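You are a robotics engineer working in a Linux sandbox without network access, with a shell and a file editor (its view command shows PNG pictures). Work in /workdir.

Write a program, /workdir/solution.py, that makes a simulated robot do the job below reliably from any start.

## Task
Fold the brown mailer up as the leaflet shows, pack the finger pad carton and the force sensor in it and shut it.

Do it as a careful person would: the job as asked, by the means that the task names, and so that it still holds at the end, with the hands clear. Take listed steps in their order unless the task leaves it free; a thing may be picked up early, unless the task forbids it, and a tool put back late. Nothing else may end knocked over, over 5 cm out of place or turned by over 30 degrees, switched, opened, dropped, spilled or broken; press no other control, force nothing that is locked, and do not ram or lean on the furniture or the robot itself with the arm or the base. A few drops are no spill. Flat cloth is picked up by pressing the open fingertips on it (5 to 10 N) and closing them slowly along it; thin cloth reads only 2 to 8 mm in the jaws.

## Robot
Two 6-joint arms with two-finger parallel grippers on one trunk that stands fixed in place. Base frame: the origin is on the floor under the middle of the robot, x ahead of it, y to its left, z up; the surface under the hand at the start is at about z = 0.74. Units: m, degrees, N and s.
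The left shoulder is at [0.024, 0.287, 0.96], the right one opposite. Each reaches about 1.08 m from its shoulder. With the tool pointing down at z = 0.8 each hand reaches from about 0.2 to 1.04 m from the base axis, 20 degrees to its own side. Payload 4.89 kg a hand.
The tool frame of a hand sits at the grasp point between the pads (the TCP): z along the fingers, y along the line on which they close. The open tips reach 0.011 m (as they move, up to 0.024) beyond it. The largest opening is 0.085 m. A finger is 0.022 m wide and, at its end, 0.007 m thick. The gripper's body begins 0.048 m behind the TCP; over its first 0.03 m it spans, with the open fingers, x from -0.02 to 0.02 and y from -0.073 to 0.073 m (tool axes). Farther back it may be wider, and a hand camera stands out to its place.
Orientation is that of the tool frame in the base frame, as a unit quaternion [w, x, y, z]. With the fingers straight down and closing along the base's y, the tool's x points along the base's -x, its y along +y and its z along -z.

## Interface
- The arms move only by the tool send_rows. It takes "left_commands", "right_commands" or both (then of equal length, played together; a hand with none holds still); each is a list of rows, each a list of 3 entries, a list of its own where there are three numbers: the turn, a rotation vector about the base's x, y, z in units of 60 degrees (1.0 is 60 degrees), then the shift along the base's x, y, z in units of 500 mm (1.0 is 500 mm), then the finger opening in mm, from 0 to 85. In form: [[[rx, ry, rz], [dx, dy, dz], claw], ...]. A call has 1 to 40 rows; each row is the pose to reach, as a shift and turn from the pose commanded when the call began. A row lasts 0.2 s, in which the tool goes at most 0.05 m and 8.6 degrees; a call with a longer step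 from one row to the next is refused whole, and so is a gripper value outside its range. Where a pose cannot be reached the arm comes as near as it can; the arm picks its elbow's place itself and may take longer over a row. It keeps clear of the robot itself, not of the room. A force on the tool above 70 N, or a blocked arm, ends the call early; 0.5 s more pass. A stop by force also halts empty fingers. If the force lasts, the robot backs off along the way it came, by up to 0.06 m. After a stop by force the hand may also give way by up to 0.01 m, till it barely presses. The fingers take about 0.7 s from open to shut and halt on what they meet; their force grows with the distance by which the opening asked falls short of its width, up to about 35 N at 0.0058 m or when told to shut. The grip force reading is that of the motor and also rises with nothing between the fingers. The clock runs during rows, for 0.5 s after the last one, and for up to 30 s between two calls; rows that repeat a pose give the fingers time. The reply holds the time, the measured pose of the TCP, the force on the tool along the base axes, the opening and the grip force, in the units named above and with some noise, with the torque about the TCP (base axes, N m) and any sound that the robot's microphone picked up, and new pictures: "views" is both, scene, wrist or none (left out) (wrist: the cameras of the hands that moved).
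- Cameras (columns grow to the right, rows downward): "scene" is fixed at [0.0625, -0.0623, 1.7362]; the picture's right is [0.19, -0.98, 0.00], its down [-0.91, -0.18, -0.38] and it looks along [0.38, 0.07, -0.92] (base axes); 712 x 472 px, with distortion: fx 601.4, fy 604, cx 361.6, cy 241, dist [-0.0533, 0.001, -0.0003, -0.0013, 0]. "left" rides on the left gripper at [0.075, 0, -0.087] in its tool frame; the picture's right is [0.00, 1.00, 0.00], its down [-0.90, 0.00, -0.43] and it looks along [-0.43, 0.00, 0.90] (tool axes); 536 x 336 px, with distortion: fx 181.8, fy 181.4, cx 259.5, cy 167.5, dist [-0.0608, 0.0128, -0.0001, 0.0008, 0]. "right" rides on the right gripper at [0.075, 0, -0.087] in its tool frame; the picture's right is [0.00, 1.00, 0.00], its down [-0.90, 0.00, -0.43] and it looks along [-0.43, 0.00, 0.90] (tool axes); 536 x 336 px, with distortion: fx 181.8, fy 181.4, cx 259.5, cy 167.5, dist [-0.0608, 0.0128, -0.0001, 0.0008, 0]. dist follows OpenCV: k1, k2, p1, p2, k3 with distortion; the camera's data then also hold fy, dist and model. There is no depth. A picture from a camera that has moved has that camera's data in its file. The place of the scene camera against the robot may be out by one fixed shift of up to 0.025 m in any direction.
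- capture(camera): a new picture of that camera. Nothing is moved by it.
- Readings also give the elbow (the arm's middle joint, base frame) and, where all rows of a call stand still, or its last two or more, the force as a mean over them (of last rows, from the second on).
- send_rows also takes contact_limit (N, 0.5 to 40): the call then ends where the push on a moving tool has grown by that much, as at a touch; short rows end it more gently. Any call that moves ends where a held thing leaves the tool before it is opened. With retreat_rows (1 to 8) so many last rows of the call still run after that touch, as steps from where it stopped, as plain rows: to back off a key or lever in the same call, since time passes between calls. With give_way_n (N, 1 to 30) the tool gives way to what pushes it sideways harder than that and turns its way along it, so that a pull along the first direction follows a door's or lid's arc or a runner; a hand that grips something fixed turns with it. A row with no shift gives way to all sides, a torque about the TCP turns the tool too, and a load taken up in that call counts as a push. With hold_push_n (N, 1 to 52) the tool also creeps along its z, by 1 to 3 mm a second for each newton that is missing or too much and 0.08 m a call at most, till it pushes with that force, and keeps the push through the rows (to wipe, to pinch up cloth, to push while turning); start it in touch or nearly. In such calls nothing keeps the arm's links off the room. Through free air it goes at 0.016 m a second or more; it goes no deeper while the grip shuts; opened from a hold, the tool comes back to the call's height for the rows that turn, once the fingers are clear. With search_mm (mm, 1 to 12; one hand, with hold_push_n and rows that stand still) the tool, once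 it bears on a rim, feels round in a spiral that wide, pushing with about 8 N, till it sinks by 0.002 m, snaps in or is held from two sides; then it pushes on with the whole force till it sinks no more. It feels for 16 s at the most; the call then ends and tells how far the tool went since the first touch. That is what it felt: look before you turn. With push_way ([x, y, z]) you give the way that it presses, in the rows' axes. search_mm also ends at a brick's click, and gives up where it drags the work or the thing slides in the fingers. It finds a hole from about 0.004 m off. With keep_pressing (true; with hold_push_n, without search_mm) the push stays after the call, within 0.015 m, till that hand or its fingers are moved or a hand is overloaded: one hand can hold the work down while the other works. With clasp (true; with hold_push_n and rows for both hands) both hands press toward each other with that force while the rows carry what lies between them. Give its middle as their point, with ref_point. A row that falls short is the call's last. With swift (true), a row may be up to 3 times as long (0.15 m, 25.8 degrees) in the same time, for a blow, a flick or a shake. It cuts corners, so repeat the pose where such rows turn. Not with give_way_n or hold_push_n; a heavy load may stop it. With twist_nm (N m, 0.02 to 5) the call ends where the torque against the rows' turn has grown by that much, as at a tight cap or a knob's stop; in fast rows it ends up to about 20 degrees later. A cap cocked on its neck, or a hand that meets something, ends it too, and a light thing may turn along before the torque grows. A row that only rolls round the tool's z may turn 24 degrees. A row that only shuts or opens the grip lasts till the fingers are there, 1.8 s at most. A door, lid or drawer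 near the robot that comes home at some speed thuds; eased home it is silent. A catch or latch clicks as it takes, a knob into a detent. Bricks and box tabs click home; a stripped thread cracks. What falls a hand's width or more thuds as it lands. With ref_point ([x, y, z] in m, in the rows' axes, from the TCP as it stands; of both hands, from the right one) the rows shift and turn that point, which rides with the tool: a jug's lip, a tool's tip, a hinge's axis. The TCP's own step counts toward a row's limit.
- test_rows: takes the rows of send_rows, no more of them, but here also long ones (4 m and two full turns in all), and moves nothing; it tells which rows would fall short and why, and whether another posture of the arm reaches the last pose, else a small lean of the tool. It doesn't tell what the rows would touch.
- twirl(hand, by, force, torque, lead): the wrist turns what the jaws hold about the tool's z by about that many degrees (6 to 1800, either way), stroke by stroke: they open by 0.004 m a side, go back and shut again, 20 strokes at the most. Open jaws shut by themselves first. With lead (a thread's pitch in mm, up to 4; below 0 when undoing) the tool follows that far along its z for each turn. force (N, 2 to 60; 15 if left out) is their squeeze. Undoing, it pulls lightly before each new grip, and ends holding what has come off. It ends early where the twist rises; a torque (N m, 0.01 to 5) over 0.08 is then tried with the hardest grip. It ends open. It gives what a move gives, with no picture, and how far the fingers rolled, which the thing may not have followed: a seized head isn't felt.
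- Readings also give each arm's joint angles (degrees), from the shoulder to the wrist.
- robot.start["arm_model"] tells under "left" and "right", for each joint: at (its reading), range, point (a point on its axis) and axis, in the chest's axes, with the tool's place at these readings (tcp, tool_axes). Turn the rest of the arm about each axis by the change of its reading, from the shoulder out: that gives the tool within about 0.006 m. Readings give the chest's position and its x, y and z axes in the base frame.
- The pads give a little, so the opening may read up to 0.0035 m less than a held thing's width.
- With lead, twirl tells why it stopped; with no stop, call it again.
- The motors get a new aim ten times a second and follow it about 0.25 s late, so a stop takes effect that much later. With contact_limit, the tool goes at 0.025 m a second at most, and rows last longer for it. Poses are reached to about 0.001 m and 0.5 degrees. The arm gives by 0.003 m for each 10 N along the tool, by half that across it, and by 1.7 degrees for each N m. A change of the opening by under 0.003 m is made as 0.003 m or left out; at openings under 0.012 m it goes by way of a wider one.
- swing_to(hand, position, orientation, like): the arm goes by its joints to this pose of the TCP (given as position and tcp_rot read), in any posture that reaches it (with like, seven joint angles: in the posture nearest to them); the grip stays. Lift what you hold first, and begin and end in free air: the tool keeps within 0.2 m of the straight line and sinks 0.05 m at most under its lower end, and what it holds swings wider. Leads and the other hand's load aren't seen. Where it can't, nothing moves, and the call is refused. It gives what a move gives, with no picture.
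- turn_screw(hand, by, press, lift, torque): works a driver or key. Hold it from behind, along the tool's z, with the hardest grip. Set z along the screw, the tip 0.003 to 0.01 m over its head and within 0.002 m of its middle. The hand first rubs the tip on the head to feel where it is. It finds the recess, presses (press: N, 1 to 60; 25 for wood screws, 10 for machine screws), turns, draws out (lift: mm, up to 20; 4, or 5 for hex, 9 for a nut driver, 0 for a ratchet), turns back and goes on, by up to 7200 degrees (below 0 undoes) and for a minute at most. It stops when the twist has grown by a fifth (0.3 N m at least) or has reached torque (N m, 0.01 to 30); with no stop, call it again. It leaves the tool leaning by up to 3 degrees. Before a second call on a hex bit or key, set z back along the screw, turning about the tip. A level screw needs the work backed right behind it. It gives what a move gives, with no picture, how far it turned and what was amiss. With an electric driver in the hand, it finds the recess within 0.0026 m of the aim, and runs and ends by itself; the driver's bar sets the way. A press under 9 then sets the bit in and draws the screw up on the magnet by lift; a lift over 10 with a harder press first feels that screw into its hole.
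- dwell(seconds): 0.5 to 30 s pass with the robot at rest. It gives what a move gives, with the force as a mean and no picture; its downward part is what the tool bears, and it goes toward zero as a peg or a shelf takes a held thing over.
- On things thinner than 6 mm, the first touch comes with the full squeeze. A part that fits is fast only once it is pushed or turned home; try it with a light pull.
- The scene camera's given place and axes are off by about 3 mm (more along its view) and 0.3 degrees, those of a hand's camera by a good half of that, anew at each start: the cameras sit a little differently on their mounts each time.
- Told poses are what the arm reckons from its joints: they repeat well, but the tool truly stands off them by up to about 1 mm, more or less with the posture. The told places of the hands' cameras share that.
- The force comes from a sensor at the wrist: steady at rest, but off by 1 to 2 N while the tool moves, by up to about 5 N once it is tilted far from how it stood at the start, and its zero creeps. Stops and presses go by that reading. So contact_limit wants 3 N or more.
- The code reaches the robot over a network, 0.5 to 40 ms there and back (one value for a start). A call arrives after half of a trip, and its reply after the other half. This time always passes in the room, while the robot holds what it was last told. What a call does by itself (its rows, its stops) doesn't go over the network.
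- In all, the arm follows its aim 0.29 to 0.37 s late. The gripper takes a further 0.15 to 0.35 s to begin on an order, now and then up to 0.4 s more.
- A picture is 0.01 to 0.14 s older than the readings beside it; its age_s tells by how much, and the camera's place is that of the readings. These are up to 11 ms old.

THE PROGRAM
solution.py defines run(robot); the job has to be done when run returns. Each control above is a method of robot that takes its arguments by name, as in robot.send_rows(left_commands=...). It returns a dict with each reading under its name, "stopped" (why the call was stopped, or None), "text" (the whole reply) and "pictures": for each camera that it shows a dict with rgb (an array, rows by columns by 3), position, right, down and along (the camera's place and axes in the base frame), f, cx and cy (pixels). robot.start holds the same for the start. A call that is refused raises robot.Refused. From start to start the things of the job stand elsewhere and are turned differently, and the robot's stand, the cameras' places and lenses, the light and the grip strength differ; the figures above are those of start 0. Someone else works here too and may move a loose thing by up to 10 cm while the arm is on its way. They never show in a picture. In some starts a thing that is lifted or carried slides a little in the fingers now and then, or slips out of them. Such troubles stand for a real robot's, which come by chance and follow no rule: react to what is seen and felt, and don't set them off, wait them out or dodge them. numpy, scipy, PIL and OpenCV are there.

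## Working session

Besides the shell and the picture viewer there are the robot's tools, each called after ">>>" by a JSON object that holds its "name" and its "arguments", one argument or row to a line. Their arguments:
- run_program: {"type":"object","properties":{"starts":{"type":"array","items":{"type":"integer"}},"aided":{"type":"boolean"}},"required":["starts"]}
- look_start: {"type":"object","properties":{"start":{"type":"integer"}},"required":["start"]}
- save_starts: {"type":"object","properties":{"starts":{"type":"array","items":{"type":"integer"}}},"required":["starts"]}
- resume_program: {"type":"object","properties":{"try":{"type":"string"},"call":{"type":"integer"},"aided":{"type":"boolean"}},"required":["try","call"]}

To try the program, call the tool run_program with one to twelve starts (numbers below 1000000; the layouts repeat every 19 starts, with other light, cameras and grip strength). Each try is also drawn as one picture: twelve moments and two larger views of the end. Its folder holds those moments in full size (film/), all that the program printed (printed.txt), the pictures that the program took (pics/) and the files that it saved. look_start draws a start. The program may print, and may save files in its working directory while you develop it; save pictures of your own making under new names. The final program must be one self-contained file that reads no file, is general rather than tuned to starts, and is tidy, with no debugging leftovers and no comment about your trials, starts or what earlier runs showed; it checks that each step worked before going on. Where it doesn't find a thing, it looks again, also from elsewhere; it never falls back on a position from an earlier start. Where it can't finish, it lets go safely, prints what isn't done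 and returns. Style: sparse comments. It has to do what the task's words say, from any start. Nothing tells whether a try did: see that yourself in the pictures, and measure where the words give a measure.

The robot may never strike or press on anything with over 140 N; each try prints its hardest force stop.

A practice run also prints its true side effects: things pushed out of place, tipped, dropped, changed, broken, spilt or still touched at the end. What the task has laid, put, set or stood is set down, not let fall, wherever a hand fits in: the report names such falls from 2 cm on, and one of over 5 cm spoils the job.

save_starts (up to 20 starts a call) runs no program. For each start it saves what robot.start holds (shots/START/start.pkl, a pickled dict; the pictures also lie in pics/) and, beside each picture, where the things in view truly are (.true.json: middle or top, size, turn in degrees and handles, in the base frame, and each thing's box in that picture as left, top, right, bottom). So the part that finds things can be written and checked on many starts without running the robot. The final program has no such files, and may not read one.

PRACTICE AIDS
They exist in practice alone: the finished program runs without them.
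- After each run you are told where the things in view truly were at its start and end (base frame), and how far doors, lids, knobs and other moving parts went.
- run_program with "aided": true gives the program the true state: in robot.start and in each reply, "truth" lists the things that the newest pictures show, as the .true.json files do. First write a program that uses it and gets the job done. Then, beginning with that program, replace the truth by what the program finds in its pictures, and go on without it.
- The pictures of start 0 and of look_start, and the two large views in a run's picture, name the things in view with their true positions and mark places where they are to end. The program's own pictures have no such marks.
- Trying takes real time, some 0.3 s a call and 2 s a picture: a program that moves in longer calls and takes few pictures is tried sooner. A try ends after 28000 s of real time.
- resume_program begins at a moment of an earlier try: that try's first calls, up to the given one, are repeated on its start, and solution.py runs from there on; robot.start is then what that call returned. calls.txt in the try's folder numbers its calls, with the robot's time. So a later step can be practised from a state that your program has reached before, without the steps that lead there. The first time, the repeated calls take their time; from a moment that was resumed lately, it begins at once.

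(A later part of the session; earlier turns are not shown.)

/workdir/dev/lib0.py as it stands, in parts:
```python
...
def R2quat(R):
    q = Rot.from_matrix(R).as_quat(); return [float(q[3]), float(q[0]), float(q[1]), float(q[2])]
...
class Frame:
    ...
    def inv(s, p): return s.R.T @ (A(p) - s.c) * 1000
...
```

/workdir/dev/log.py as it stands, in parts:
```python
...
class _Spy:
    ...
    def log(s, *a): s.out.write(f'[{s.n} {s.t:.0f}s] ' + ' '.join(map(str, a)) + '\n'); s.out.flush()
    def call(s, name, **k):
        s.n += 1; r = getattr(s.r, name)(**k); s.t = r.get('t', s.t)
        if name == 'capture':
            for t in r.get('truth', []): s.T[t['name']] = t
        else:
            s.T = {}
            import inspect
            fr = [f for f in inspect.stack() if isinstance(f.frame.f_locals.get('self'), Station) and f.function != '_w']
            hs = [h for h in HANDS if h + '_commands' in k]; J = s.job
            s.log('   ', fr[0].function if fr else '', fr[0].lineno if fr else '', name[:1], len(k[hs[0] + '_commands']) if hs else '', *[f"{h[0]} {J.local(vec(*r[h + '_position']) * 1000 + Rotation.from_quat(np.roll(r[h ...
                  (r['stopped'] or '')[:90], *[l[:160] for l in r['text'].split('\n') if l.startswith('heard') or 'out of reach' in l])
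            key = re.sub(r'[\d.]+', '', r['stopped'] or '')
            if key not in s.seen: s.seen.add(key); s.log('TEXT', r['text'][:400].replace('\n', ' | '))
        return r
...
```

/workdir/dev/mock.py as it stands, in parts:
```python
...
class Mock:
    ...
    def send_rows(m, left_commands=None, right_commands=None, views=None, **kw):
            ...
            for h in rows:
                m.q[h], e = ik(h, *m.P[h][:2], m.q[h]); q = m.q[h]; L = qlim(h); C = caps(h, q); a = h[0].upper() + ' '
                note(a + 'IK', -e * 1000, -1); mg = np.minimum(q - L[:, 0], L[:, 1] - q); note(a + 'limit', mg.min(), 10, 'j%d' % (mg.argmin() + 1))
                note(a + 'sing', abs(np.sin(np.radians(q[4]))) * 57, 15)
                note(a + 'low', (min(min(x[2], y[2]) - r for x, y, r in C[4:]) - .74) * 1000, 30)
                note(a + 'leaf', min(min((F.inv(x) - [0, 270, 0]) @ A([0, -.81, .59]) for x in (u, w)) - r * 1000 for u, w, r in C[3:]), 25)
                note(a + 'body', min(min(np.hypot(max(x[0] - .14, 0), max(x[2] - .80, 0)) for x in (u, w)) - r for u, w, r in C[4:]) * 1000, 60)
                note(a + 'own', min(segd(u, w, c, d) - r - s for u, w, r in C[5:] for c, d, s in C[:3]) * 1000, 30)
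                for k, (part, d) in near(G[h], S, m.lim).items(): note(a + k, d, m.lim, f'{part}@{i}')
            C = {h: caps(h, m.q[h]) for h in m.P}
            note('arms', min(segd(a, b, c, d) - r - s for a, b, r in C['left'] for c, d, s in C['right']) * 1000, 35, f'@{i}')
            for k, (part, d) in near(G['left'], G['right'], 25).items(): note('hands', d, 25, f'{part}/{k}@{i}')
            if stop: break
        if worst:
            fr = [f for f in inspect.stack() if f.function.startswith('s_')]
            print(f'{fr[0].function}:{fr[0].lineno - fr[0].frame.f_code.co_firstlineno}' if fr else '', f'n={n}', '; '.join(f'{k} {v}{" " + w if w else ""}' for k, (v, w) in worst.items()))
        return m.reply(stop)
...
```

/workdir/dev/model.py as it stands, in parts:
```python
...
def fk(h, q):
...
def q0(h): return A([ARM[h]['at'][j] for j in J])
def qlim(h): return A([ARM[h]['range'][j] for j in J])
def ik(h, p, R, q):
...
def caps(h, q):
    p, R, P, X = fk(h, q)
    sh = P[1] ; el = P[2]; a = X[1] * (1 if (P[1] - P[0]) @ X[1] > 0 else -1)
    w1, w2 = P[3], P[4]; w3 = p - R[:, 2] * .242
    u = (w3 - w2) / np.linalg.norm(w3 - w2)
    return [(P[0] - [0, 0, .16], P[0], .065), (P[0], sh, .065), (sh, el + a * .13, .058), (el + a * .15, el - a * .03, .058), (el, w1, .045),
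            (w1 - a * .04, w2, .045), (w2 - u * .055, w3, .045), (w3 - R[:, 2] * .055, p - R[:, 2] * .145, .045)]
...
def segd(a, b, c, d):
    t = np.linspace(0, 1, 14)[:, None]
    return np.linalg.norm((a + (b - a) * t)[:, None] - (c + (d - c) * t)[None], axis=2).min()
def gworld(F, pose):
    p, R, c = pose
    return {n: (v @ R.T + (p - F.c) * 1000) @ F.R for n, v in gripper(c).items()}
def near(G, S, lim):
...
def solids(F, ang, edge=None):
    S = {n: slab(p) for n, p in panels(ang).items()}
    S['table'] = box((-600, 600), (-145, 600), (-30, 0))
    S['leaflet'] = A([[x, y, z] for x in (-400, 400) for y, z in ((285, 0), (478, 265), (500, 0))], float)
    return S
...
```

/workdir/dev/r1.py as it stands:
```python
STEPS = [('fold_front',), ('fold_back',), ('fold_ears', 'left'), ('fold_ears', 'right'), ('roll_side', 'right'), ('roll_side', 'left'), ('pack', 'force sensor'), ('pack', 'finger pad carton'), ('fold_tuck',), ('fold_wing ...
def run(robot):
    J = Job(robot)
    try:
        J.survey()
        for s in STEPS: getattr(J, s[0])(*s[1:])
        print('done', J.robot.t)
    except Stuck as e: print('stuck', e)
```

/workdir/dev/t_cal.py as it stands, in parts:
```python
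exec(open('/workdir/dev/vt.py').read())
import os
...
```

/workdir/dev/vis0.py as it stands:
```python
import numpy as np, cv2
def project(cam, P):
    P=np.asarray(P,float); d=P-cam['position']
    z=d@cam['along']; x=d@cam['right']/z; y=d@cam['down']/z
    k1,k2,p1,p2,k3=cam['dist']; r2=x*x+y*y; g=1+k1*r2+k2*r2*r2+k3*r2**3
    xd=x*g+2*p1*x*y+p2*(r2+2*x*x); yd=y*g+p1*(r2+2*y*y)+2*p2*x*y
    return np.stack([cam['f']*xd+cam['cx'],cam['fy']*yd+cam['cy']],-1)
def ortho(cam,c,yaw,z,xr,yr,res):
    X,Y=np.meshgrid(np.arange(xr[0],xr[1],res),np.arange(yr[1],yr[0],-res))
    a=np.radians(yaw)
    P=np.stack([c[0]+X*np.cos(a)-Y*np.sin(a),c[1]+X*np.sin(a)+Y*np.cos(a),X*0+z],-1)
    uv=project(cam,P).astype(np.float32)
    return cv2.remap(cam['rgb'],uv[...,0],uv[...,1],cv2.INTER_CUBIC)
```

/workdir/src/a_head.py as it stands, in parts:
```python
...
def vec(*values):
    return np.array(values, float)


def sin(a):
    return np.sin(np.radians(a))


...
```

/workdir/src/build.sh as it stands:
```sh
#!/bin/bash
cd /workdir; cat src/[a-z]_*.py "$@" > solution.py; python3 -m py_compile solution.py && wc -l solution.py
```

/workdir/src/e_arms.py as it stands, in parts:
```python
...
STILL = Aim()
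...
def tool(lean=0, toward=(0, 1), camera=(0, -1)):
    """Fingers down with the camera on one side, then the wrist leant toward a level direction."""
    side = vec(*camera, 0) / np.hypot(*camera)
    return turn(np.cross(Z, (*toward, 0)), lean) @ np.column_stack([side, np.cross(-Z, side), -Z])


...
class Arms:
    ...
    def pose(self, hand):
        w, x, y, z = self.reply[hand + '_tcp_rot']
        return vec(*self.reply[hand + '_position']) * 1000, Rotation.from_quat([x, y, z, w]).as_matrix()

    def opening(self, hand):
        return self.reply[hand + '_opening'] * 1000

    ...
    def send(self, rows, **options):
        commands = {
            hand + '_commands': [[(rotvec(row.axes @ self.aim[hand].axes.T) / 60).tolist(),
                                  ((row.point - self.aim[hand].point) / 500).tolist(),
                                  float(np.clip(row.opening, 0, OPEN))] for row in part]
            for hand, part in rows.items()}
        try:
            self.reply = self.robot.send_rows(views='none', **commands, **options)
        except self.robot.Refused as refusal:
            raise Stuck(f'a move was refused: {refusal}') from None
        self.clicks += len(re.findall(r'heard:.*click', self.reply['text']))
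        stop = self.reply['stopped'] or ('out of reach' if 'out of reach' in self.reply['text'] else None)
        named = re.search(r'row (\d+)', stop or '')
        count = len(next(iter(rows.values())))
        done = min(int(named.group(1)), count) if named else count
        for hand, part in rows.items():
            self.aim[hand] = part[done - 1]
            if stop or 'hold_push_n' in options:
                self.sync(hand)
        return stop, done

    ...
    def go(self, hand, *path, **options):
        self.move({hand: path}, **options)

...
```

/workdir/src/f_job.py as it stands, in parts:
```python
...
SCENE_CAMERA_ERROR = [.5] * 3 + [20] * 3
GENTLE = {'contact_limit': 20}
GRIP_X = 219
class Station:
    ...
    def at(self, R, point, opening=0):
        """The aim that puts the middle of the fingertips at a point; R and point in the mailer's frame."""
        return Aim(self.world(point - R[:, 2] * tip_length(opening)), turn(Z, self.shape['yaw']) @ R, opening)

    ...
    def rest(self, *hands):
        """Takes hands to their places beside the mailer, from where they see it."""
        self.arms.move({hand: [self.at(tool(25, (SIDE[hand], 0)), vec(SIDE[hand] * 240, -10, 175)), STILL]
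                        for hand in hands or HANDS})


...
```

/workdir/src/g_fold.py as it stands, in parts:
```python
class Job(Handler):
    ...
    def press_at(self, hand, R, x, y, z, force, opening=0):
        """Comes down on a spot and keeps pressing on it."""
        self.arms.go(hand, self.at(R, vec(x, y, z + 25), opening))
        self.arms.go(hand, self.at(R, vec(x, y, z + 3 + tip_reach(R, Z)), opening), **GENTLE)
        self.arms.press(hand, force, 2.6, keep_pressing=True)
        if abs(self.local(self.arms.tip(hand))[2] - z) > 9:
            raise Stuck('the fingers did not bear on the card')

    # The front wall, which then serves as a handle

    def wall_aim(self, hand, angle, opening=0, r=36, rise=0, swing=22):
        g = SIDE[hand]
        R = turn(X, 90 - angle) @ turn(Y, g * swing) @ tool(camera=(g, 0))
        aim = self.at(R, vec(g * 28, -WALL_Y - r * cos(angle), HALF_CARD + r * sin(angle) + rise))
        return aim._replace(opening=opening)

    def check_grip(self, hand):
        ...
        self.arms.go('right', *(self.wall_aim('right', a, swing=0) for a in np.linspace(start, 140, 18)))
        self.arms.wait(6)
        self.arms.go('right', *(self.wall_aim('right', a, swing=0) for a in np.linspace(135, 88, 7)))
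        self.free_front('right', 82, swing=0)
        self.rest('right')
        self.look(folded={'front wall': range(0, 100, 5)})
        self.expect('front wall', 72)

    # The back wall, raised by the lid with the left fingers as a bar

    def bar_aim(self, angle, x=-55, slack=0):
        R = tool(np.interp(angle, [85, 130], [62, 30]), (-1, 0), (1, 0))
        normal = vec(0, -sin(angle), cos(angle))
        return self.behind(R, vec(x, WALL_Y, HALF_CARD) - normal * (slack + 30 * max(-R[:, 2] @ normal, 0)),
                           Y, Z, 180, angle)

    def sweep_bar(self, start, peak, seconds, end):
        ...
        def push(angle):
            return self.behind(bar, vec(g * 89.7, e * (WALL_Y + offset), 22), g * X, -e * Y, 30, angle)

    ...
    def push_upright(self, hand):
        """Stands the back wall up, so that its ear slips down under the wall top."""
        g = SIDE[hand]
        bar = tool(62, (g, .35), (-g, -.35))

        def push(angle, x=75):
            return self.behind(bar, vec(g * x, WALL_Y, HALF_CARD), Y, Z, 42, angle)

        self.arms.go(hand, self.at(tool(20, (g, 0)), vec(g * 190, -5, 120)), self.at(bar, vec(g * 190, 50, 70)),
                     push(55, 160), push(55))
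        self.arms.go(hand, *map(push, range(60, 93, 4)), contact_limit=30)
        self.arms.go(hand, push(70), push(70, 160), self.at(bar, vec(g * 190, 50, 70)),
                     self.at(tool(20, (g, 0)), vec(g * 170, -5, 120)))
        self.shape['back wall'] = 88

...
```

```bash
cd /workdir; python3 - <<'E'
p='src/g_fold.py'; s=open(p).read()
old=s[s.index("        self.arms.go(hand, self.at(tool(20, (g, 0)), vec(g * 190, -5, 120)), self.at(bar"):s.index("        self.shape['back wall'] = 88")]
s=s.replace(old,"""        way = [self.at(tool(20, (g, 0)), vec(g * 170, -5, 120)), self.at(bar, vec(g * 200, 60, 100)),
               self.at(bar, vec(g * 170, 90, 45)), push(58, 120), push(58)]
        self.arms.go(hand, *way)
        self.arms.go(hand, *map(push, range(64, 93, 4)), STILL, STILL, contact_limit=30)
        self.arms.go(hand, *way[::-1])
""")
open(p,'w').write(s)
E
cat > dev/mock2.py <<'E'
"offline dry run of src: prints clearances by source line"
import sys, glob, inspect; sys.path.insert(0, '/workdir/dev')
import model as M, numpy as np
from scipy.spatial.transform import Rotation as Rot
G = {}
for f in sorted(glob.glob('/workdir/src/[a-z]_*.py')): exec(compile(open(f).read(), f, 'exec'), G)
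A = np.array
def ab(k): return {'left wing': 'llw', 'right wing': 'rlw', 'tuck': 'tf'}.get(k) or ''.join(w[0] for w in k.split())
class Mock:
    class Refused(Exception): pass
    def __init__(m, lim=6):
        m.lim = lim; m.q = {h: M.q0(h) for h in ('left', 'right')}; m.P = {}; m.quiet = False; m.over = {}
        for h in m.q:
            p, R, _, _ = M.fk(h, m.q[h]); m.P[h] = (p, R, 85.)
        m.start = m.reply()
    def reply(m, stopped=None):
        r = dict(stopped=stopped, text='', pictures={}, t=0)
        for h, (p, R, c) in m.P.items():
            r.update({h + '_position': p, h + '_tcp_rot': M.R2quat(R), h + '_opening': (82.8 if c == 78 else 3 if c == 0 else 44.4 if c == 37 else 68.8 if c == 62 else c) / 1000, h + '_contact_force': [0, 0, 0]})
        return r
    def dwell(m, seconds): return m.reply()
    def send_rows(m, left_commands=None, right_commands=None, views=None, **kw):
        rows = {h: v for h, v in (('left', left_commands), ('right', right_commands)) if v}; sh = m.job.shape
        P0 = dict(m.P); worst = {}; stop = None; F = M.Frame((sh['x'] / 1000, sh['y'] / 1000), sh['yaw'])
        S = M.solids(F, {**{ab(k): v for k, v in sh.items()}, **m.over})
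        def note(k, v, lim, w=''):
            if v < lim and (k not in worst or v < worst[k][0]): worst[k] = (round(v), w)
        n = len(next(iter(rows.values())))
        for i in range(n):
            for h, v in rows.items():
                t, d, c = v[i]; m.P[h] = (P0[h][0] + A(d) * .5, Rot.from_rotvec(np.radians(A(t) * 60)).as_matrix() @ P0[h][1], round(c, 3))
            if m.quiet or 'contact_limit' in kw and i < n - 1 or 'hold_push_n' in kw:
                for h in rows: m.q[h], e = M.ik(h, *m.P[h][:2], m.q[h])
                continue
            Gw = {h: M.gworld(F, m.P[h]) for h in m.P}
            for h in rows:
                m.q[h], e = M.ik(h, *m.P[h][:2], m.q[h]); q = m.q[h]; L = M.qlim(h); C = M.caps(h, q); a = h[0].upper() + ' '
                note(a + 'IK', -e * 1000, -1); mg = np.minimum(q - L[:, 0], L[:, 1] - q); note(a + 'limit', mg.min(), 10, 'j%d' % (mg.argmin() + 1))
                note(a + 'sing', abs(np.sin(np.radians(q[4]))) * 57, 12)
                note(a + 'low', (min(min(x[2], y[2]) - r for x, y, r in C[4:]) - .74) * 1000, 30)
                note(a + 'leaf', min(min((F.inv(x) - [0, 270, 0]) @ A([0, -.81, .59]) for x in (u, w)) - r * 1000 for u, w, r in C[3:]), 25)
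                note(a + 'own', min(M.segd(u, w, c, d) - r - s for u, w, r in C[5:] for c, d, s in C[:3]) * 1000, 30)
                for k, (part, d) in M.near(Gw[h], S, m.lim).items(): note(a + k, d, m.lim, f'{part}@{i}')
            C = {h: M.caps(h, m.q[h]) for h in m.P}
            note('arms', min(M.segd(a, b, c, d) - r - s for a, b, r in C['left'] for c, d, s in C['right']) * 1000, 30, f'@{i}')
            for k, (part, d) in M.near(Gw['left'], Gw['right'], 20).items(): note('hands', d, 20, f'{part}/{k}@{i}')
        if worst:
            fr = [f for f in inspect.stack() if f.filename.endswith(('g_fold.py', 'f_job.py'))]
            print(' < '.join(f'{f.function}:{f.lineno}' for f in fr[:2]), f'n={n}', '; '.join(f'{k} {v}{" " + w if w else ""}' for k, (v, w) in worst.items()))
        return m.reply(stop)
REST = {'front wall': 82, 'back wall': 76, 'tuck': 45, 'left wing': 91, 'right wing': 91, 'lid': 90}
def job(x0=420, **shape):
    m = Mock(); J = G['Job'](m); m.job = J; J.shape = dict(x=x0, y=0, yaw=-90, **{k.replace('_', ' '): v for k, v in shape.items()}); J.edge = 300
    def look(*c, folded=None):
        for k in folded or {}: J.shape[k] = REST[k]
    J.look = look; J.views = lambda *a: None
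    m.quiet = True; J.rest(); m.quiet = False
    return J, m
E
cat > dev/t_mock.py <<'E'
from mock2 import *
J, m = job(front_wall=60)
for s in [('fold_front',), ('fold_back',), ('fold_ears', 'left'), ('fold_ears', 'right'), ('roll_side', 'right'), ('roll_side', 'left'), ('fold_tuck',), ('fold_wing', 'left'), ('fold_wing', 'right'), ('shut_lid',)]:
    print('==', s)
    try: getattr(J, s[0])(*s[1:])
    except G['Stuck'] as e: print('stuck', e)
E
cd dev; time python3 t_mock.py 2>&1 | cut -c1-210
```

```text
== ('fold_front',)
grip_front:38 < fold_front:84 n=2 R fw -2 pad+@0
fold_front:86 n=18 R fw -7 pad+@1
free_front:46 < fold_front:89 n=8 R fw -8 pad+@2
== ('fold_back',)
grip_front:38 < raise_back:115 n=2 R fw -2 pad+@0
raise_back:116 < fold_back:131 n=7 R fw -6 pad-@0
raise_back:119 < fold_back:131 n=2 L tf 2 pad+@1; L table 5 pad+@1
raise_back:120 < fold_back:131 n=11 R fw -6 pad-@5
press_at:17 < raise_back:123 n=1 R base 3 pad-@0
press_at:17 < fold_back:135 n=1 R riw 3 pad-@0
sweep_bar:103 < fold_back:136 n=26 L tf -16 pad+@1
== ('fold_ears', 'left')
grip_front:38 < hold_front:42 n=2 R fw -2 pad+@0
hold_front:43 < fold_ears:161 n=2 R fw -7 pad+@0
fold_ear:153 < fold_ears:163 n=19 L lfe -1 pad-@18
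fold_ear:155 < fold_ears:163 n=23 L lfe 3 out+@22
fold_ear:153 < fold_ears:163 n=10 L lbe 0 pad+@9
fold_ear:155 < fold_ears:163 n=23 L lbe -2 out-@22
fold_ear:157 < fold_ears:163 n=8 L lbe 2 out-@0
free_front:46 < fold_ears:165 n=8 R fw -4 pad+@0
== ('fold_ears', 'right')
grip_front:38 < hold_front:42 n=2 L fw -2 pad+@0
hold_front:43 < fold_ears:161 n=2 L fw -6 pad-@0
fold_ear:153 < fold_ears:163 n=19 R rfe 1 pad+@18
fold_ear:155 < fold_ears:163 n=23 R rfe 1 out-@22
fold_ear:157 < fold_ears:163 n=8 R rfe 5 out-@0
fold_ear:153 < fold_ears:163 n=10 R rbe 0 pad-@9
fold_ear:155 < fold_ears:163 n=23 R rbe -2 out+@22; R rfe 5 out-@22
fold_ear:157 < fold_ears:163 n=8 R rbe 2 out+@0
free_front:46 < fold_ears:165 n=8 L fw -2 pad+@0
== ('roll_side', 'right')
grip_front:38 < hold_front:42 n=2 L fw -2 pad+@0
hold_front:43 < roll_side:180 n=2 L fw -6 pad-@0
roll_side:181 n=5 R table 4 pad-@4
roll_side:182 n=6 L fw -6 pad+@2
roll_side:184 n=2 R riw 1 pad-@1; R table 4 pad-@1
roll_side:185 n=5 L fw -7 pad+@2
roll_side:192 n=9 R rfe 5 pad-@8; R rbe 5 pad-@8
roll_side:195 n=3 R rfe 2 pad-@0; R rbe 2 pad-@0
roll_side:195 n=3 R rfe 1 pad-@0; R rbe 1 pad-@0
roll_side:195 n=3 R rfe 0 pad-@0; R rbe 0 pad-@0
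roll_side:195 n=3 R rfe -5 pad-@0; R rbe -4 pad-@0
push_upright:221 < roll_side:201 n=10 R bw -8 pad+@9; R l 1 pad+@9; R rbe -13 pad-@9; R rlw -3 palm@9; R row 0 pad-@9; R rwt 4 pad-@9; R riw 3 pad-@9
roll_side:203 n=1 R rwt 5 pad-@0
free_front:46 < roll_side:206 n=8 L fw -6 pad-@0
== ('roll_side', 'left')
grip_front:38 < hold_front:42 n=2 R fw -2 pad+@0
hold_front:43 < roll_side:180 n=2 R fw -2 pad+@0
roll_side:181 n=5 L table 4 pad+@4
roll_side:182 n=6 R fw -6 pad-@0
roll_side:184 n=2 L liw 1 pad+@1; L table 4 pad+@1
roll_side:185 n=5 R fw -7 pad-@3
roll_side:192 n=9 L lfe 5 pad+@8; L lbe 5 pad+@8
roll_side:195 n=3 L lfe 2 pad+@0; L lbe 2 pad+@0
roll_side:195 n=3 L lfe 1 pad+@0; L lbe 1 pad+@0
roll_side:195 n=3 L lfe 0 pad+@0; L lbe 0 pad+@0
roll_side:195 n=3 L lfe -5 pad+@0; L lbe -5 pad+@0
roll_side:203 n=1 L lwt 5 pad+@0
free_front:46 < roll_side:206 n=8 R fw -2 pad+@0
== ('fold_tuck',)
fold_tuck:261 n=3 L lwt 5 pad+@2; L llw -2 palm@2
fold_tuck:262 n=2 L bw 3 pad-@0; L l -5 pad-@0; L llw -5 pad-@0; L lwt 5 pad-@0
fold_tuck:264 n=11 R tf 3 pad-@10
fold_tuck:266 n=12 R tf 4 pad-@8
fold_tuck:267 n=10 L lwt 5 pad+@0; L llw -2 palm@0
== ('fold_wing', 'left')
fold_wing:300 n=24 L l -3 pad-@23; L llw -13 palm@23
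fold_wing:302 n=11 L l -3 pad-@0; L llw -11 palm@0
== ('fold_wing', 'right')
fold_wing:300 n=24 R l -3 pad+@23; R rlw -13 palm@23
fold_wing:302 n=11 R l -3 pad+@0; R rlw -11 palm@0
== ('shut_lid',)
shut_lid:328 n=2 R tf 1 pad-@1; R l 1 pad-@1
shut_lid:329 n=13 R l 3 out-@12; R tf -20 out-@12
shut_lid:330 n=12 R tf -9 base@11
real	0m9.994s
user	0m10.034s
sys	0m0.080s
```

```bash
cd /workdir; src/build.sh dev/log.py dev/r1.py
```

```text
1260 solution.py
```

>>> {"name": "run_program", "arguments": {
  "starts": [8,7,2,13],
  "aided": true
}}

```text
start 8: the program ran to its end; ended at 164 s after 129 calls; force stops 0; side effects: none; picture: runs/035_start8/film.png
truly, at the start (base frame, m): brown mailer middle [0.497, -0.137, 0.741], turned -19.0 degrees; finger pad carton middle [0.406, -0.34, 0.749], turned -156.0 degrees; brown mailer inside top [0.498, -0.134, 0.743], turned -19.0 degrees; force sensor middle [0.467, 0.164, 0.749], turned 25.0 degrees; brown mailer tuck flap middle [0.572, 0.077, 0.741], turned to -0.0 degrees (shut 90.0, open 0.0); brown mailer right lid wing middle [0.646, -0.027, 0.741], turned to 0.0 degrees (shut 90.0, open 0.0); brown mailer lid middle [0.548, 0.009, 0.741], turned to -0.0 degrees (shut 90.0, open 0.0); brown mailer right back ear middle [0.626, -0.101, 0.741], turned to 0.0 degrees (shut 90.0, open 0.0); brown mailer back wall middle [0.523, -0.064, 0.741], turned to -0.0 degrees (shut 90.0, open 0.0); brown mailer left lid wing middle [0.448, 0.042, 0.741], turned to 0.0 degrees (shut 90.0, open 0.0); brown mailer left back ear middle [0.418, -0.029, 0.741], turned to 0.0 degrees (shut 90.0, open 0.0); brown mailer right outer wall middle [0.615, -0.178, 0.741], turned to -0.0 degrees (shut 90.0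, open 0.0); brown mailer right wall top middle [0.648, -0.19, 0.741], turned to -0.0 degrees (shut 90.0, open 0.0); brown mailer right inner wall middle [0.68, -0.201, 0.741], turned to -0.0 degrees (shut 90.0, open 0.0); leaflet middle [0.887, -0.179, 0.873], turned -93.0 degrees; brown mailer right front ear middle [0.576, -0.246, 0.741], turned to -0.0 degrees (shut 90.0, open 0.0)
truly, at the end (base frame, m): brown mailer middle [0.388, -0.014, 0.742], turned -82.0 degrees; finger pad carton middle [0.406, -0.34, 0.749], turned -156.0 degrees; brown mailer inside top [0.392, -0.013, 0.743], turned -82.0 degrees; force sensor middle [0.542, 0.209, 0.749], turned 25.0 degrees; brown mailer left inner wall middle [0.361, 0.178, 0.742], turned to 0.1 degrees (shut 90.0, open 0.0); brown mailer left wall top middle [0.366, 0.145, 0.742], turned to -0.1 degrees (shut 90.0, open 0.0); brown mailer left outer wall middle [0.371, 0.11, 0.742], turned to 0.0 degrees (shut 90.0, open 0.0); brown mailer left back ear middle [0.448, 0.106, 0.742], turned to 0.1 degrees (shut 90.0, open 0.0); brown mailer left front ear middle [0.297, 0.085, 0.742], turned to 0.0 degrees (shut 90.0, open 0.0); brown mailer left lid wing middle [0.526, 0.111, 0.742], turned to 0.0 degrees (shut 90.0, open 0.0); brown mailer back wall middle [0.465, -0.003, 0.742], turned to -0.3 degrees (shut 90.0, open 0.0); brown mailer front wall middle [0.311, -0.024, 0.742], turned to 0.9 degrees (shut 90.0, open 0.0); brown mailer lid middle [0.541, 0.008, 0.742], turned to 0.0 degrees (shut 90.0, open 0.0); brown mailer right inner wall middle [0.414, -0.206, 0.742], turned to 0.2 degrees (shut 90.0, open 0.0); brown mailer tuck flap middle [0.613, 0.018, 0.742], turned to 0.3 degrees (shut 90.0, open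 0.0); brown mailer right back ear middle [0.478, -0.112, 0.742], turned to 0.1 degrees (shut 90.0, open 0.0)
truly, parts that move: brown mailer tuck flap turns from 90 (shut) to 0 (open) degrees: -0 at the start, -0 to 0.3 on the way, 0.3 at the end; brown mailer right lid wing turns from 90 (shut) to 0 (open) degrees: 0 at the start, 0 to 0.1 on the way, 0.1 at the end; brown mailer lid turns from 90 (shut) to 0 (open) degrees: -0 at the start, -0.6 to 0.1 on the way, 0 at the end; brown mailer right back ear turns from 90 (shut) to 0 (open) degrees: 0 at the start, 0 to 0.1 on the way, 0.1 at the end; brown mailer back wall turns from 90 (shut) to 0 (open) degrees: -0 at the start, -1.6 to 0.1 on the way, -0.3 at the end; brown mailer left lid wing turns from 90 (shut) to 0 (open) degrees: 0 at the start, 0 to 0 on the way, 0 at the end; brown mailer left back ear turns from 90 (shut) to 0 (open) degrees: 0 at the start, 0 to 0.1 on the way, 0.1 at the end; brown mailer right outer wall turns from 90 (shut) to 0 (open) degrees: -0 at the start, -0.1 to -0 on the way, 0 at the end
[129] STUCK lay_out  the blank could not be laid square
[129] STUCK fold_front  the blank could not be laid square
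stuck the blank could not be laid square

start 7: the program ran to its end; ended at 98 s after 63 calls; force stops 0; side effects: spares mailer front is still touched; picture: runs/035_start7/film.png
truly, at the start (base frame, m): brown mailer middle [0.472, 0.091, 0.741], turned -96.0 degrees; finger pad carton middle [0.645, -0.217, 0.749], turned 154.0 degrees; brown mailer inside top [0.476, 0.091, 0.743], turned -96.0 degrees; force sensor middle [0.596, 0.273, 0.749], turned 17.0 degrees; brown mailer right inner wall middle [0.451, -0.102, 0.741], turned to -0.0 degrees (shut 90.0, open 0.0); brown mailer right wall top middle [0.454, -0.068, 0.741], turned to -0.0 degrees (shut 90.0, open 0.0); brown mailer right back ear middle [0.536, -0.027, 0.741], turned to 0.0 degrees (shut 90.0, open 0.0); brown mailer right outer wall middle [0.458, -0.033, 0.741], turned to -0.0 degrees (shut 90.0, open 0.0); brown mailer right lid wing middle [0.613, -0.03, 0.741], turned to 0.0 degrees (shut 90.0, open 0.0); brown mailer left inner wall middle [0.493, 0.284, 0.741], turned to -0.0 degrees (shut 90.0, open 0.0); brown mailer left wall top middle [0.489, 0.25, 0.741], turned to -0.0 degrees (shut 90.0, open 0.0); brown mailer right front ear middle [0.384, -0.01, 0.741], turned to -0.0 degrees (shut 90.0, open 0.0); brown mailer left back ear middle [0.56, 0.192, 0.741], turned to 0.0 degrees (shut 90.0, open 0.0); brown mailer left outer wall middle [0.485, 0.215, 0.741], turned to -0.0 degrees (shut 90.0, open 0.0); brown mailer left lid wing middle [0.636, 0.178, 0.741], turned to 0.0 degrees (shut 90.0, open 0.0); pen pot middle [0.848, 0.63, 0.789], turned -90.0 degrees
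truly, at the end (base frame, m): brown mailer middle [0.42, -0.001, 0.748], turned -90.0 degrees; finger pad carton middle [0.645, -0.217, 0.749], turned 154.0 degrees; brown mailer inside top [0.425, -0.001, 0.749], turned -90.0 degrees; force sensor middle [0.596, 0.273, 0.749], turned 17.0 degrees; brown mailer front wall middle [0.349, -0.001, 0.771], turned to 29.4 degrees (shut 90.0, open 0.0); brown mailer right front ear middle [0.35, -0.111, 0.771], turned to 0.0 degrees (shut 90.0, open 0.0); brown mailer left front ear middle [0.35, 0.109, 0.771], turned to -0.0 degrees (shut 90.0, open 0.0); brown mailer right outer wall middle [0.42, -0.126, 0.748], turned to -0.7 degrees (shut 90.0, open 0.0); brown mailer right wall top middle [0.42, -0.161, 0.748], turned to 0.8 degrees (shut 90.0, open 0.0); brown mailer back wall middle [0.498, -0.001, 0.742], turned to 4.3 degrees (shut 90.0, open 0.0); brown mailer left outer wall middle [0.42, 0.124, 0.748], turned to -0.4 degrees (shut 90.0, open 0.0); brown mailer right back ear middle [0.497, -0.111, 0.743], turned to 0.1 degrees (shut 90.0, open 0.0); brown mailer left inner wall middle [0.421, 0.193, 0.749], turned to 0.9 degrees (shut 90.0, open 0.0); brown mailer right inner wall middle [0.42, -0.195, 0.748], turned to 0.8 degrees (shut 90.0, open 0.0); brown mailer left wall top middle [0.42, 0.159, 0.748], turned to 0.8 degrees (shut 90.0, open 0.0); brown mailer left back ear middle [0.497, 0.109, 0.743], turned to 0.0 degrees (shut 90.0, open 0.0)
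truly, parts that move: brown mailer right inner wall turns from 90 (shut) to 0 (open) degrees: -0 at the start, -0 to 0.9 on the way, 0.8 at the end; brown mailer right wall top turns from 90 (shut) to 0 (open) degrees: -0 at the start, -0 to 1.1 on the way, 0.8 at the end; brown mailer right back ear turns from 90 (shut) to 0 (open) degrees: 0 at the start, 0 to 0.1 on the way, 0.1 at the end; brown mailer right outer wall turns from 90 (shut) to 0 (open) degrees: -0 at the start, -0.7 to 1.8 on the way, -0.7 at the end; brown mailer right lid wing turns from 90 (shut) to 0 (open) degrees: 0 at the start, 0 to 0 on the way, 0 at the end; brown mailer left inner wall turns from 90 (shut) to 0 (open) degrees: -0 at the start, -5.5 to 1.8 on the way, 0.9 at the end; brown mailer left wall top turns from 90 (shut) to 0 (open) degrees: -0 at the start, -5 to 1.7 on the way, 0.8 at the end; brown mailer right front ear turns from 90 (shut) to 0 (open) degrees: -0 at the start, -0 to -0 on the way, 0 at the end
[63] STUCK fold_front  the right hand does not hold the card
stuck the right hand does not hold the card

start 2: the program ran to its end; ended at 446 s after 217 calls; force stops 0; side effects: spares mailer front is still touched; spares mailer flap is still touched; spares mailer left inner is still touched; picture: runs/035_start2/film.png
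truly, at the start (base frame, m): brown mailer middle [0.443, 0.109, 0.741], turned -108.0 degrees; finger pad carton middle [0.451, -0.216, 0.749], turned -5.0 degrees; brown mailer inside top [0.447, 0.108, 0.743], turned -108.0 degrees; force sensor middle [0.448, 0.352, 0.749], turned -107.0 degrees; brown mailer right lid wing middle [0.557, -0.039, 0.741], turned to 0.0 degrees (shut 90.0, open 0.0); brown mailer left inner wall middle [0.504, 0.293, 0.741], turned to -0.0 degrees (shut 90.0, open 0.0); brown mailer right back ear middle [0.481, -0.02, 0.741], turned to 0.0 degrees (shut 90.0, open 0.0); brown mailer left wall top middle [0.494, 0.261, 0.741], turned to -0.0 degrees (shut 90.0, open 0.0); brown mailer left back ear middle [0.551, 0.19, 0.741], turned to 0.0 degrees (shut 90.0, open 0.0); brown mailer left outer wall middle [0.483, 0.228, 0.741], turned to -0.0 degrees (shut 90.0, open 0.0); brown mailer right inner wall middle [0.383, -0.075, 0.741], turned to -0.0 degrees (shut 90.0, open 0.0); brown mailer left lid wing middle [0.622, 0.16, 0.741], turned to 0.0 degrees (shut 90.0, open 0.0); brown mailer right wall top middle [0.393, -0.043, 0.741], turned to -0.0 degrees (shut 90.0, open 0.0); brown mailer right outer wall middle [0.404, -0.01, 0.741], turned to -0.0 degrees (shut 90.0, open 0.0); brown mailer lid middle [0.59, 0.061, 0.741], turned to -0.0 degrees (shut 90.0, open 0.0); brown mailer tuck flap middle [0.659, 0.038, 0.741], turned to -0.0 degrees (shut 90.0, open 0.0)
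truly, at the end (base frame, m): brown mailer middle [0.422, -0.005, 0.742], turned -91.0 degrees; finger pad carton middle [0.549, -0.26, 0.749], turned -90.0 degrees; brown mailer inside top [0.426, -0.005, 0.743], turned -91.0 degrees; force sensor middle [0.412, 0.39, 0.749], turned -106.0 degrees; brown mailer left inner wall middle [0.423, 0.06, 0.83], turned to 10.5 degrees (shut 90.0, open 0.0); brown mailer front wall middle [0.374, -0.004, 0.773], turned to 88.3 degrees (shut 90.0, open 0.0); brown mailer left wall top middle [0.423, 0.086, 0.808], turned to 38.8 degrees (shut 90.0, open 0.0); brown mailer left lid wing middle [0.471, 0.099, 0.849], turned to 0.3 degrees (shut 90.0, open 0.0); brown mailer right front ear middle [0.393, -0.094, 0.772], turned to 89.4 degrees (shut 90.0, open 0.0); brown mailer right wall top middle [0.42, -0.095, 0.804], turned to 93.7 degrees (shut 90.0, open 0.0); brown mailer right inner wall middle [0.42, -0.091, 0.774], turned to 85.7 degrees (shut 90.0, open 0.0); brown mailer right outer wall middle [0.42, -0.098, 0.773], turned to 89.6 degrees (shut 90.0, open 0.0); brown mailer lid middle [0.469, -0.006, 0.85], turned to 0.9 degrees (shut 90.0, open 0.0); brown mailer left outer wall middle [0.423, 0.088, 0.774], turned to 90.4 degrees (shut 90.0, open 0.0); brown mailer left front ear middle [0.396, 0.085, 0.773], turned to 91.1 degrees (shut 90.0, open 0.0); brown mailer left back ear middle [0.45, 0.085, 0.772], turned to 90.0 degrees (shut 90.0, open 0.0)
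truly, parts that move: brown mailer right lid wing turns from 90 (shut) to 0 (open) degrees: 0 at the start, -7.6 to 0.5 on the way, -5.2 at the end; brown mailer left inner wall turns from 90 (shut) to 0 (open) degrees: -0 at the start, -5.9 to 10.5 on the way, 10.5 at the end; brown mailer right back ear turns from 90 (shut) to 0 (open) degrees: 0 at the start, -4.6 to 146.7 on the way, 89.4 at the end; brown mailer left wall top turns from 90 (shut) to 0 (open) degrees: -0 at the start, -5.5 to 38.8 on the way, 38.8 at the end; brown mailer left back ear turns from 90 (shut) to 0 (open) degrees: 0 at the start, -4.6 to 146.6 on the way, 90 at the end; brown mailer left outer wall turns from 90 (shut) to 0 (open) degrees: -0 at the start, -2.2 to 90.4 on the way, 90.4 at the end; brown mailer right inner wall turns from 90 (shut) to 0 (open) degrees: -0 at the start, -0 to 109.9 on the way, 85.7 at the end; brown mailer left lid wing turns from 90 (shut) to 0 (open) degrees: 0 at the start, 0 to 1.1 on the way, 0.3 at the end
[217] STUCK roll_side left stopped in row 10 (left hand): the force on the tool changed by as much as was asked; the commanded 
stuck stopped in row 10 (left hand): the force on the tool changed by as much as was asked; the commanded pose now lies on the row's line, as far along as the tool got

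start 13: the program ran to its end; ended at 133 s after 95 calls; force stops 0; side effects: none; picture: runs/035_start13/film.png
truly, at the start (base frame, m): brown mailer middle [0.534, -0.009, 0.741], turned 118.0 degrees; finger pad carton middle [0.42, -0.347, 0.749], turned -6.0 degrees; brown mailer inside top [0.53, -0.011, 0.743], turned 118.0 degrees; force sensor middle [0.428, 0.228, 0.749], turned -7.0 degrees; brown mailer right front ear middle [0.548, 0.124, 0.741], turned to -0.0 degrees (shut 90.0, open 0.0); brown mailer right wall top middle [0.458, 0.131, 0.741], turned to -0.0 degrees (shut 90.0, open 0.0); brown mailer right outer wall middle [0.474, 0.101, 0.741], turned to -0.0 degrees (shut 90.0, open 0.0); brown mailer right inner wall middle [0.441, 0.161, 0.741], turned to -0.0 degrees (shut 90.0, open 0.0); brown mailer front wall middle [0.602, 0.028, 0.741], turned to 0.0 degrees (shut 90.0, open 0.0); brown mailer left lid wing middle [0.448, -0.174, 0.741], turned to 0.0 degrees (shut 90.0, open 0.0); brown mailer left back ear middle [0.519, -0.142, 0.741], turned to 0.0 degrees (shut 90.0, open 0.0); brown mailer left inner wall middle [0.626, -0.18, 0.741], turned to -0.0 degrees (shut 90.0, open 0.0); brown mailer right back ear middle [0.414, 0.051, 0.741], turned to 0.0 degrees (shut 90.0, open 0.0); brown mailer left wall top middle [0.609, -0.15, 0.741], turned to -0.0 degrees (shut 90.0, open 0.0); brown mailer left outer wall middle [0.593, -0.119, 0.741], turned to -0.0 degrees (shut 90.0, open 0.0); brown mailer left front ear middle [0.653, -0.07, 0.741], turned to -0.0 degrees (shut 90.0, open 0.0)
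truly, at the end (base frame, m): brown mailer middle [0.438, 0.006, 0.742], turned -87.0 degrees; finger pad carton middle [0.42, -0.347, 0.749], turned -6.0 degrees; brown mailer inside top [0.442, 0.006, 0.743], turned -87.0 degrees; force sensor middle [0.512, 0.3, 0.749], turned -8.0 degrees; brown mailer front wall middle [0.36, 0.002, 0.742], turned to 1.0 degrees (shut 90.0, open 0.0); brown mailer right front ear middle [0.366, -0.108, 0.742], turned to 0.1 degrees (shut 90.0, open 0.0); brown mailer left front ear middle [0.356, 0.112, 0.742], turned to -0.0 degrees (shut 90.0, open 0.0); brown mailer right outer wall middle [0.443, -0.119, 0.742], turned to 0.0 degrees (shut 90.0, open 0.0); brown mailer right wall top middle [0.445, -0.154, 0.742], turned to 0.6 degrees (shut 90.0, open 0.0); brown mailer left outer wall middle [0.432, 0.131, 0.742], turned to 0.0 degrees (shut 90.0, open 0.0); brown mailer back wall middle [0.516, 0.009, 0.741], turned to 0.1 degrees (shut 90.0, open 0.0); brown mailer left inner wall middle [0.429, 0.199, 0.742], turned to 0.1 degrees (shut 90.0, open 0.0); brown mailer right inner wall middle [0.447, -0.188, 0.742], turned to 0.5 degrees (shut 90.0, open 0.0); brown mailer left wall top middle [0.43, 0.165, 0.742], turned to -0.1 degrees (shut 90.0, open 0.0); brown mailer right back ear middle [0.519, -0.101, 0.742], turned to 0.1 degrees (shut 90.0, open 0.0); brown mailer left back ear middle [0.509, 0.119, 0.742], turned to 0.0 degrees (shut 90.0, open 0.0)
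truly, parts that move: brown mailer right front ear turns from 90 (shut) to 0 (open) degrees: -0 at the start, -0 to 0.1 on the way, 0.1 at the end; brown mailer right wall top turns from 90 (shut) to 0 (open) degrees: -0 at the start, -0 to 0.7 on the way, 0.6 at the end; brown mailer right outer wall turns from 90 (shut) to 0 (open) degrees: -0 at the start, -0 to 1.8 on the way, 0 at the end; brown mailer right inner wall turns from 90 (shut) to 0 (open) degrees: -0 at the start, -0 to 0.6 on the way, 0.5 at the end; brown mailer front wall turns from 90 (shut) to 0 (open) degrees: 0 at the start, 0 to 1.4 on the way, 1 at the end; brown mailer left lid wing turns from 90 (shut) to 0 (open) degrees: 0 at the start, 0 to 0 on the way, 0 at the end; brown mailer left back ear turns from 90 (shut) to 0 (open) degrees: 0 at the start, 0 to 0 on the way, 0 at the end; brown mailer left inner wall turns from 90 (shut) to 0 (open) degrees: -0 at the start, -6.1 to 0.2 on the way, 0.1 at the end
[95] STUCK fold_front  the right hand does not hold the card
stuck the right hand does not hold the card
```

```bash
cd /workdir; cat > dev/lg.sh <<'E'
#!/bin/bash
# lg.sh run_start from to [grep]
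awk -v a=$2 -v b=$3 '{n=substr($1,2)+0; if(n>=a&&n<=b)print}' /workdir/runs/$1/log.txt | grep -v TEXT | grep -E "${4:-.}" | sed 's/  */ /g; s/\[ /[/g; s/ \]/]/g; s/stopped in row/STOP/' | cut -c1-${W:-200}
E
chmod +x dev/lg.sh; dev/lg.sh 035_start7 45 70; echo; dev/lg.sh 035_start8 25 129 "look|pinch 78[89]|lay_out" | head -40
```

```text
[45 58s] pinch 781 s 2 l [-219.3 3.3 25.] o85.2 F[-0.1 -0.2 0.7] r [556.2 1. 250.2] o85.2 F[1.6 -1.3 0.4] 
[46 59s] pinch 782 s 1 l [-219. 3.6 8.6] o85.2 F[-0.7 0.3 0.7] r [556.2 0.9 250.3] o85.2 F[1.5 -1.6 0.3] 
[47 61s] pinch 785 s 5 l [-218.9 4.3 3.5] o85.2 F[-0.9 -0.1 2.] r [556.2 1. 250.2] o85.2 F[1.9 -1.6 0.4] STOP 5 (left hand): the force on the tool changed by as much as was asked; the c
[48 65s] pinch 789 s 10 l [-219.4 -3.9 0.9] o82.8 F[0.6 0. 0.8] r [556.2 1. 250.2] o85.2 F[1.8 -1.7 0.2] 
[50 65s] look left scene [463.5 89.3 -92.8] agree 0.73 doubt [0.1 0.2 0.1] fits 1 | ERR [-0.9 -0.2 0.2] z0 t0 
[51 70s] lay_out 809 s 21 l [-128.3 -47.7 1.6] o82.8 F[-0.1 1. 0.6] r [555.6 -6.7 250.3] o85.2 F[1.4 -1.6 0.2] 
[54 70s] look [420. -0.1 -90.] agree 0.78 doubt [0.1 0.2 0.] fits 1 | ERR [-0.8 -0. 0.3] z0 t0 
[55 75s] fork_front 887 s 20 l [-220.1 1.8 1.5] o82.8 F[0. 0.9 0.1] r [88.2 -131.3 145.7] o61.2 F[0. 0.9 0.5] 
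[56 77s] fork_front 888 s 6 l [-220. 1.4 81.7] o82.8 F[0.2 0.2 -0.8] r [88.5 -131.3 145.5] o61.2 F[0. 0.6 0.7] 
[57 78s] fork_front 889 s 3 l [-220.2 1.5 81.6] o82.8 F[0.1 0.5 -0.6] r [27.8 -131. 46.] o61.2 F[-0.2 0.8 0.8] 
[58 81s] fork_front 892 s 2 l [-220. 1.5 81.6] o82.8 F[-0.2 0.4 -0.5] r [28. -81.4 40.7] o61.2 F[-0.7 0.7 0.1] 
[59 82s] fork_front 893 s 5 l [-220.2 2.2 17.1] o82.8 F[0.4 0.2 1.] r [28. -81.6 40.6] o61.2 F[-1.4 0.8 -0.6] 
[60 90s] fork_front 894 s 8 l [-219.9 1.3 16.9] o82.8 F[-0.1 0.7 0.1] r [27.7 -76.6 32.4] o7.6 F[-0.4 0. 0.3] 
[61 93s] fork_front 895 s 4 l [-219.6 1.5 2.6] o85.2 F[0.1 0.7 0.1] r [27.7 -76.6 32.5] o6.5 F[-0.1 0.5 0.7] 
[62 94s] fork_front 896 s 4 l [-219.7 1.4 89.8] o85.2 F[-0.5 0.3 0.1] r [27.6 -76.7 32.5] o6.5 F[0. 0.6 0.7] 
[63 98s] rest 660 s 16 l [-239.9 -9.4 174.7] o0.0 F[0.2 0.7 -0.7] r [27.7 -76.7 32.5] o6.5 F[0.1 0.8 0.8] 
[63 98s] STUCK fold_front: the right hand does not hold the card [420. -0.1 -90.] 

[25 35s] lay_out 805 s 8 l [-260. 547.3 250.7] o82.7 F[1.2 -0.9 -1.6] r [106.8 -268.5 249.8] o85.0 F[0.3 1.2 -0.3] 
[28 37s] look right scene [496.5 -137.5 -19.1] agree 0.75 doubt [0.2 0.2 0.1] fits 1 | ERR [-0.4 -0.3 0.1] z-0 t0 
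[31 39s] look right scene [496.6 -137.5 -19.1] agree 0.71 doubt [0.2 0.2 0.1] fits 1 | ERR [-0.4 -0.3 0.1] z-0 t0 
[35 46s] pinch 789 s 10 l [-259.9 547.8 250.6] o82.7 F[1.4 -0.9 -1.7] r [219.3 -2.9 2.6] o80.0 F[-0.8 1.9 4.6] 
[36 48s] lay_out 815 s 2 l [-259.8 547.7 250.6] o82.7 F[1.3 -1. -1.5] r [219.6 -2.8 5.2] o85.0 F[0. -0.4 -0.1] 
[37 50s] lay_out 816 s 6 l [-259.8 547.7 250.6] o82.7 F[1.2 -0.9 -1.4] r [218.3 -3.3 189.3] o85.0 F[-0.7 -0.1 0.4] 
[38 51s] lay_out 805 s 1 l [-259.8 547.7 250.6] o82.7 F[1.2 -0.9 -1.] r [218.3 -3.3 189.1] o85.0 F[-0.9 0.2 0.3] 
[41 52s] look right scene [496.1 -138.7 -19.8] agree 0.74 doubt [0.2 0.2 0.1] fits 1 | ERR [-0.3 -0.1 0.1] z0 t0 
[44 54s] look right scene [496.2 -138.7 -19.8] agree 0.69 doubt [0.2 0.2 0.1] fits 1 | ERR [-0.2 -0.1 0.1] z0 t0 
[48 61s] pinch 789 s 10 l [-266.9 545.7 250.6] o82.7 F[1.5 -1.1 -1.4] r [218.6 -2.5 2.8] o79.6 F[-1.3 1.3 7.8] 
[49 63s] lay_out 815 s 2 l [-266.7 545.6 250.6] o82.7 F[1.3 -0.7 -1.4] r [218.6 -2.8 5.7] o85.0 F[0.3 0.1 0.8] 
[50 65s] lay_out 816 s 6 l [-266.7 545.6 250.6] o82.7 F[1.3 -1. -1.5] r [218.8 -3.1 188.9] o85.0 F[-0.2 -0.2 -0.2] 
[51 66s] lay_out 805 s 1 l [-266.7 545.6 250.6] o82.7 F[1.5 -0.7 -1.3] r [218.9 -3. 188.7] o85.0 F[-0.3 -0.3 -0.2] 
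[54 67s] look right scene [495.5 -139.2 -20.2] agree 0.75 doubt [0.2 0.2 0.1] fits 1 | ERR [-0.7 -0.3 -0.] z0 t0 
[57 68s] look right scene [495.6 -139.3 -20.2] agree 0.64 doubt [0.2 0.2 0.1] fits 1 | ERR [-0.5 -0.4 0.] z0 t0 
[61 76s] pinch 789 s 10 l [-270.1 544.7 250.7] o82.7 F[1. -0.9 -1.3] r [219.1 -3.1 2.8] o79.6 F[-2.3 1.1 7.7] 
[62 78s] lay_out 815 s 2 l [-269.9 544.6 250.6] o82.7 F[0.9 -0.6 -1.1] r [219.3 -3.3 5.7] o85.0 F[-0.5 -0.1 0.3] 
[63 80s] lay_out 816 s 6 l [-269.9 544.6 250.6] o82.7 F[1. -0.8 -1.5] r [218.9 -4.2 189.] o85.0 F[0.1 0.4 -0.1] 
[64 81s] lay_out 805 s 1 l [-269.9 544.6 250.6] o82.7 F[1. -0.7 -1.4] r [219. -4.2 188.9] o85.0 F[-0.1 0.4 0.] 
[67 82s] look right scene [494.7 -140.1 -20.7] agree 0.73 doubt [0.2 0.2 0.1] fits 1 | ERR [-0.5 -0.4 0.1] z0 t0 
[70 84s] look right scene [494.9 -140.1 -20.7] agree 0.68 doubt [0.2 0.2 0.1] fits 1 | ERR [-0.3 -0.5 0.1] z0 t0 
[74 91s] pinch 789 s 10 l [-274.8 543. 250.6] o82.7 F[1.1 -0.9 -0.8] r [219.1 -2.8 1.4] o82.7 F[-0.1 0.4 2.1] 
[76 91s] look right scene [494.2 -140.6 -21.2] agree 0.64 doubt [0.2 0.2 0.1] fits 1 | ERR [-0.1 -0.4 0.2] z0 t0 
[77 94s] lay_out 809 s 40 l [-278.8 541.5 250.6] o82.7 F[1.4 -1.3 -1.2] r [180.4 -31.3 2.8] o78.4 F[-0.5 -0.1 1.6] STOP 7 (right hand): the held thing left the tool; the commanded pose is now the
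[78 101s] lay_out 809 s 35 l [-278.8 541.5 250.6] o82.7 F[1. -1. -1.] r [-40.9 -100.7 2.8] o79.6 F[2.1 -1.4 6.7] 
[81 101s] look [378.4 -51.5 -63.3] agree 0.62 doubt [0.2 0.2 0.1] fits 2 | ERR [-0.4 -0.2 0.] z0 t0 
[82 104s] lay_out 815 s 2 l [-438.3 278.2 250.6] o82.7 F[0.9 -1.1 -0.8] r [168.8 -39. 5.2] o85.0 F[0.5 0.6 0.8] 
[83 106s] lay_out 816 s 6 l [-438.3 278.2 250.6] o82.7 F[1.6 -0.4 -1.1] r [167.8 -39.4 188.7] o85.0 F[-0.2 0.3 0.4] 
[84 110s] lay_out 805 s 15 l [-438.2 278.3 250.6] o82.7 F[1.8 -0.7 -0.9] r [393.2 -140. 250.2] o85.0 F[0.4 0.8 -0.3] 
[87 114s] look left scene [377.7 -51.6 -63.5] agree 0.62 doubt [0.2 0.2 0.1] fits 1 | ERR [-0.8 -0.3 0.1] z0 t0 
[90 116s] look left scene [377.8 -51.7 -63.5] agree 0.59 doubt [0.2 0.2 0.1] fits 1 | ERR [-0.6 -0.3 0.2] z0 t0 
[94 123s] pinch 789 s 10 l [-218.5 -3.3 1.2] o82.7 F[0.5 0.4 1.3] r [393.5 -138.3 250.1] o85.0 F[0.4 0.7 -0.6] 
[96 123s] look left scene [377.4 -53.2 -62.8] agree 0.63 doubt [0.2 0.2 0.1] fits 1 | ERR [-0.5 -0.5 -0.2] z0 t0 
[97 125s] lay_out 809 s 21 l [-217.7 32.9 0.8] o78.4 F[-0.1 -0.2 1.2] r [390.8 -141.9 250.] o85.0 F[0.3 0.6 0.4] STOP 6 (left hand): the held thing left the tool; the commanded pose is now the 
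[98 129s] lay_out 809 s 17 l [-224. 161.7 2.4] o79.6 F[-2.1 -3.2 10.1] r [390.7 -142.3 250.1] o85.0 F[-0.4 0.5 0.5] 
[101 129s] look [391.8 -12.8 -84.] agree 0.65 doubt [0.2 0.2 0.] fits 1 | ERR [-0.8 -0.6 -0.1] z0 t0 
[102 131s] lay_out 815 s 2 l [-229. 51.9 5.] o85.0 F[0.2 0.5 -0.1] r [454.3 -9.8 250.1] o85.0 F[-0.3 0.5 0.2] 
[103 133s] lay_out 816 s 6 l [-229. 51.3 188.7] o85.0 F[0.3 0.7 0.3] r [454.2 -9.7 250.] o85.0 F[0.2 0.9 0.1] 
[104 134s] lay_out 805 s 1 l [-229. 51.4 188.7] o85.0 F[-0.1 0.7 -0.1] r [454.2 -9.8 250.1] o85.0 F[0.3 0.4 0.2] 
[107 135s] look left scene [391.9 -12.4 -83.9] agree 0.66 doubt [0.2 0.2 0.1] fits 1 | ERR [-1. -0.5 0.] z0 t0 
```

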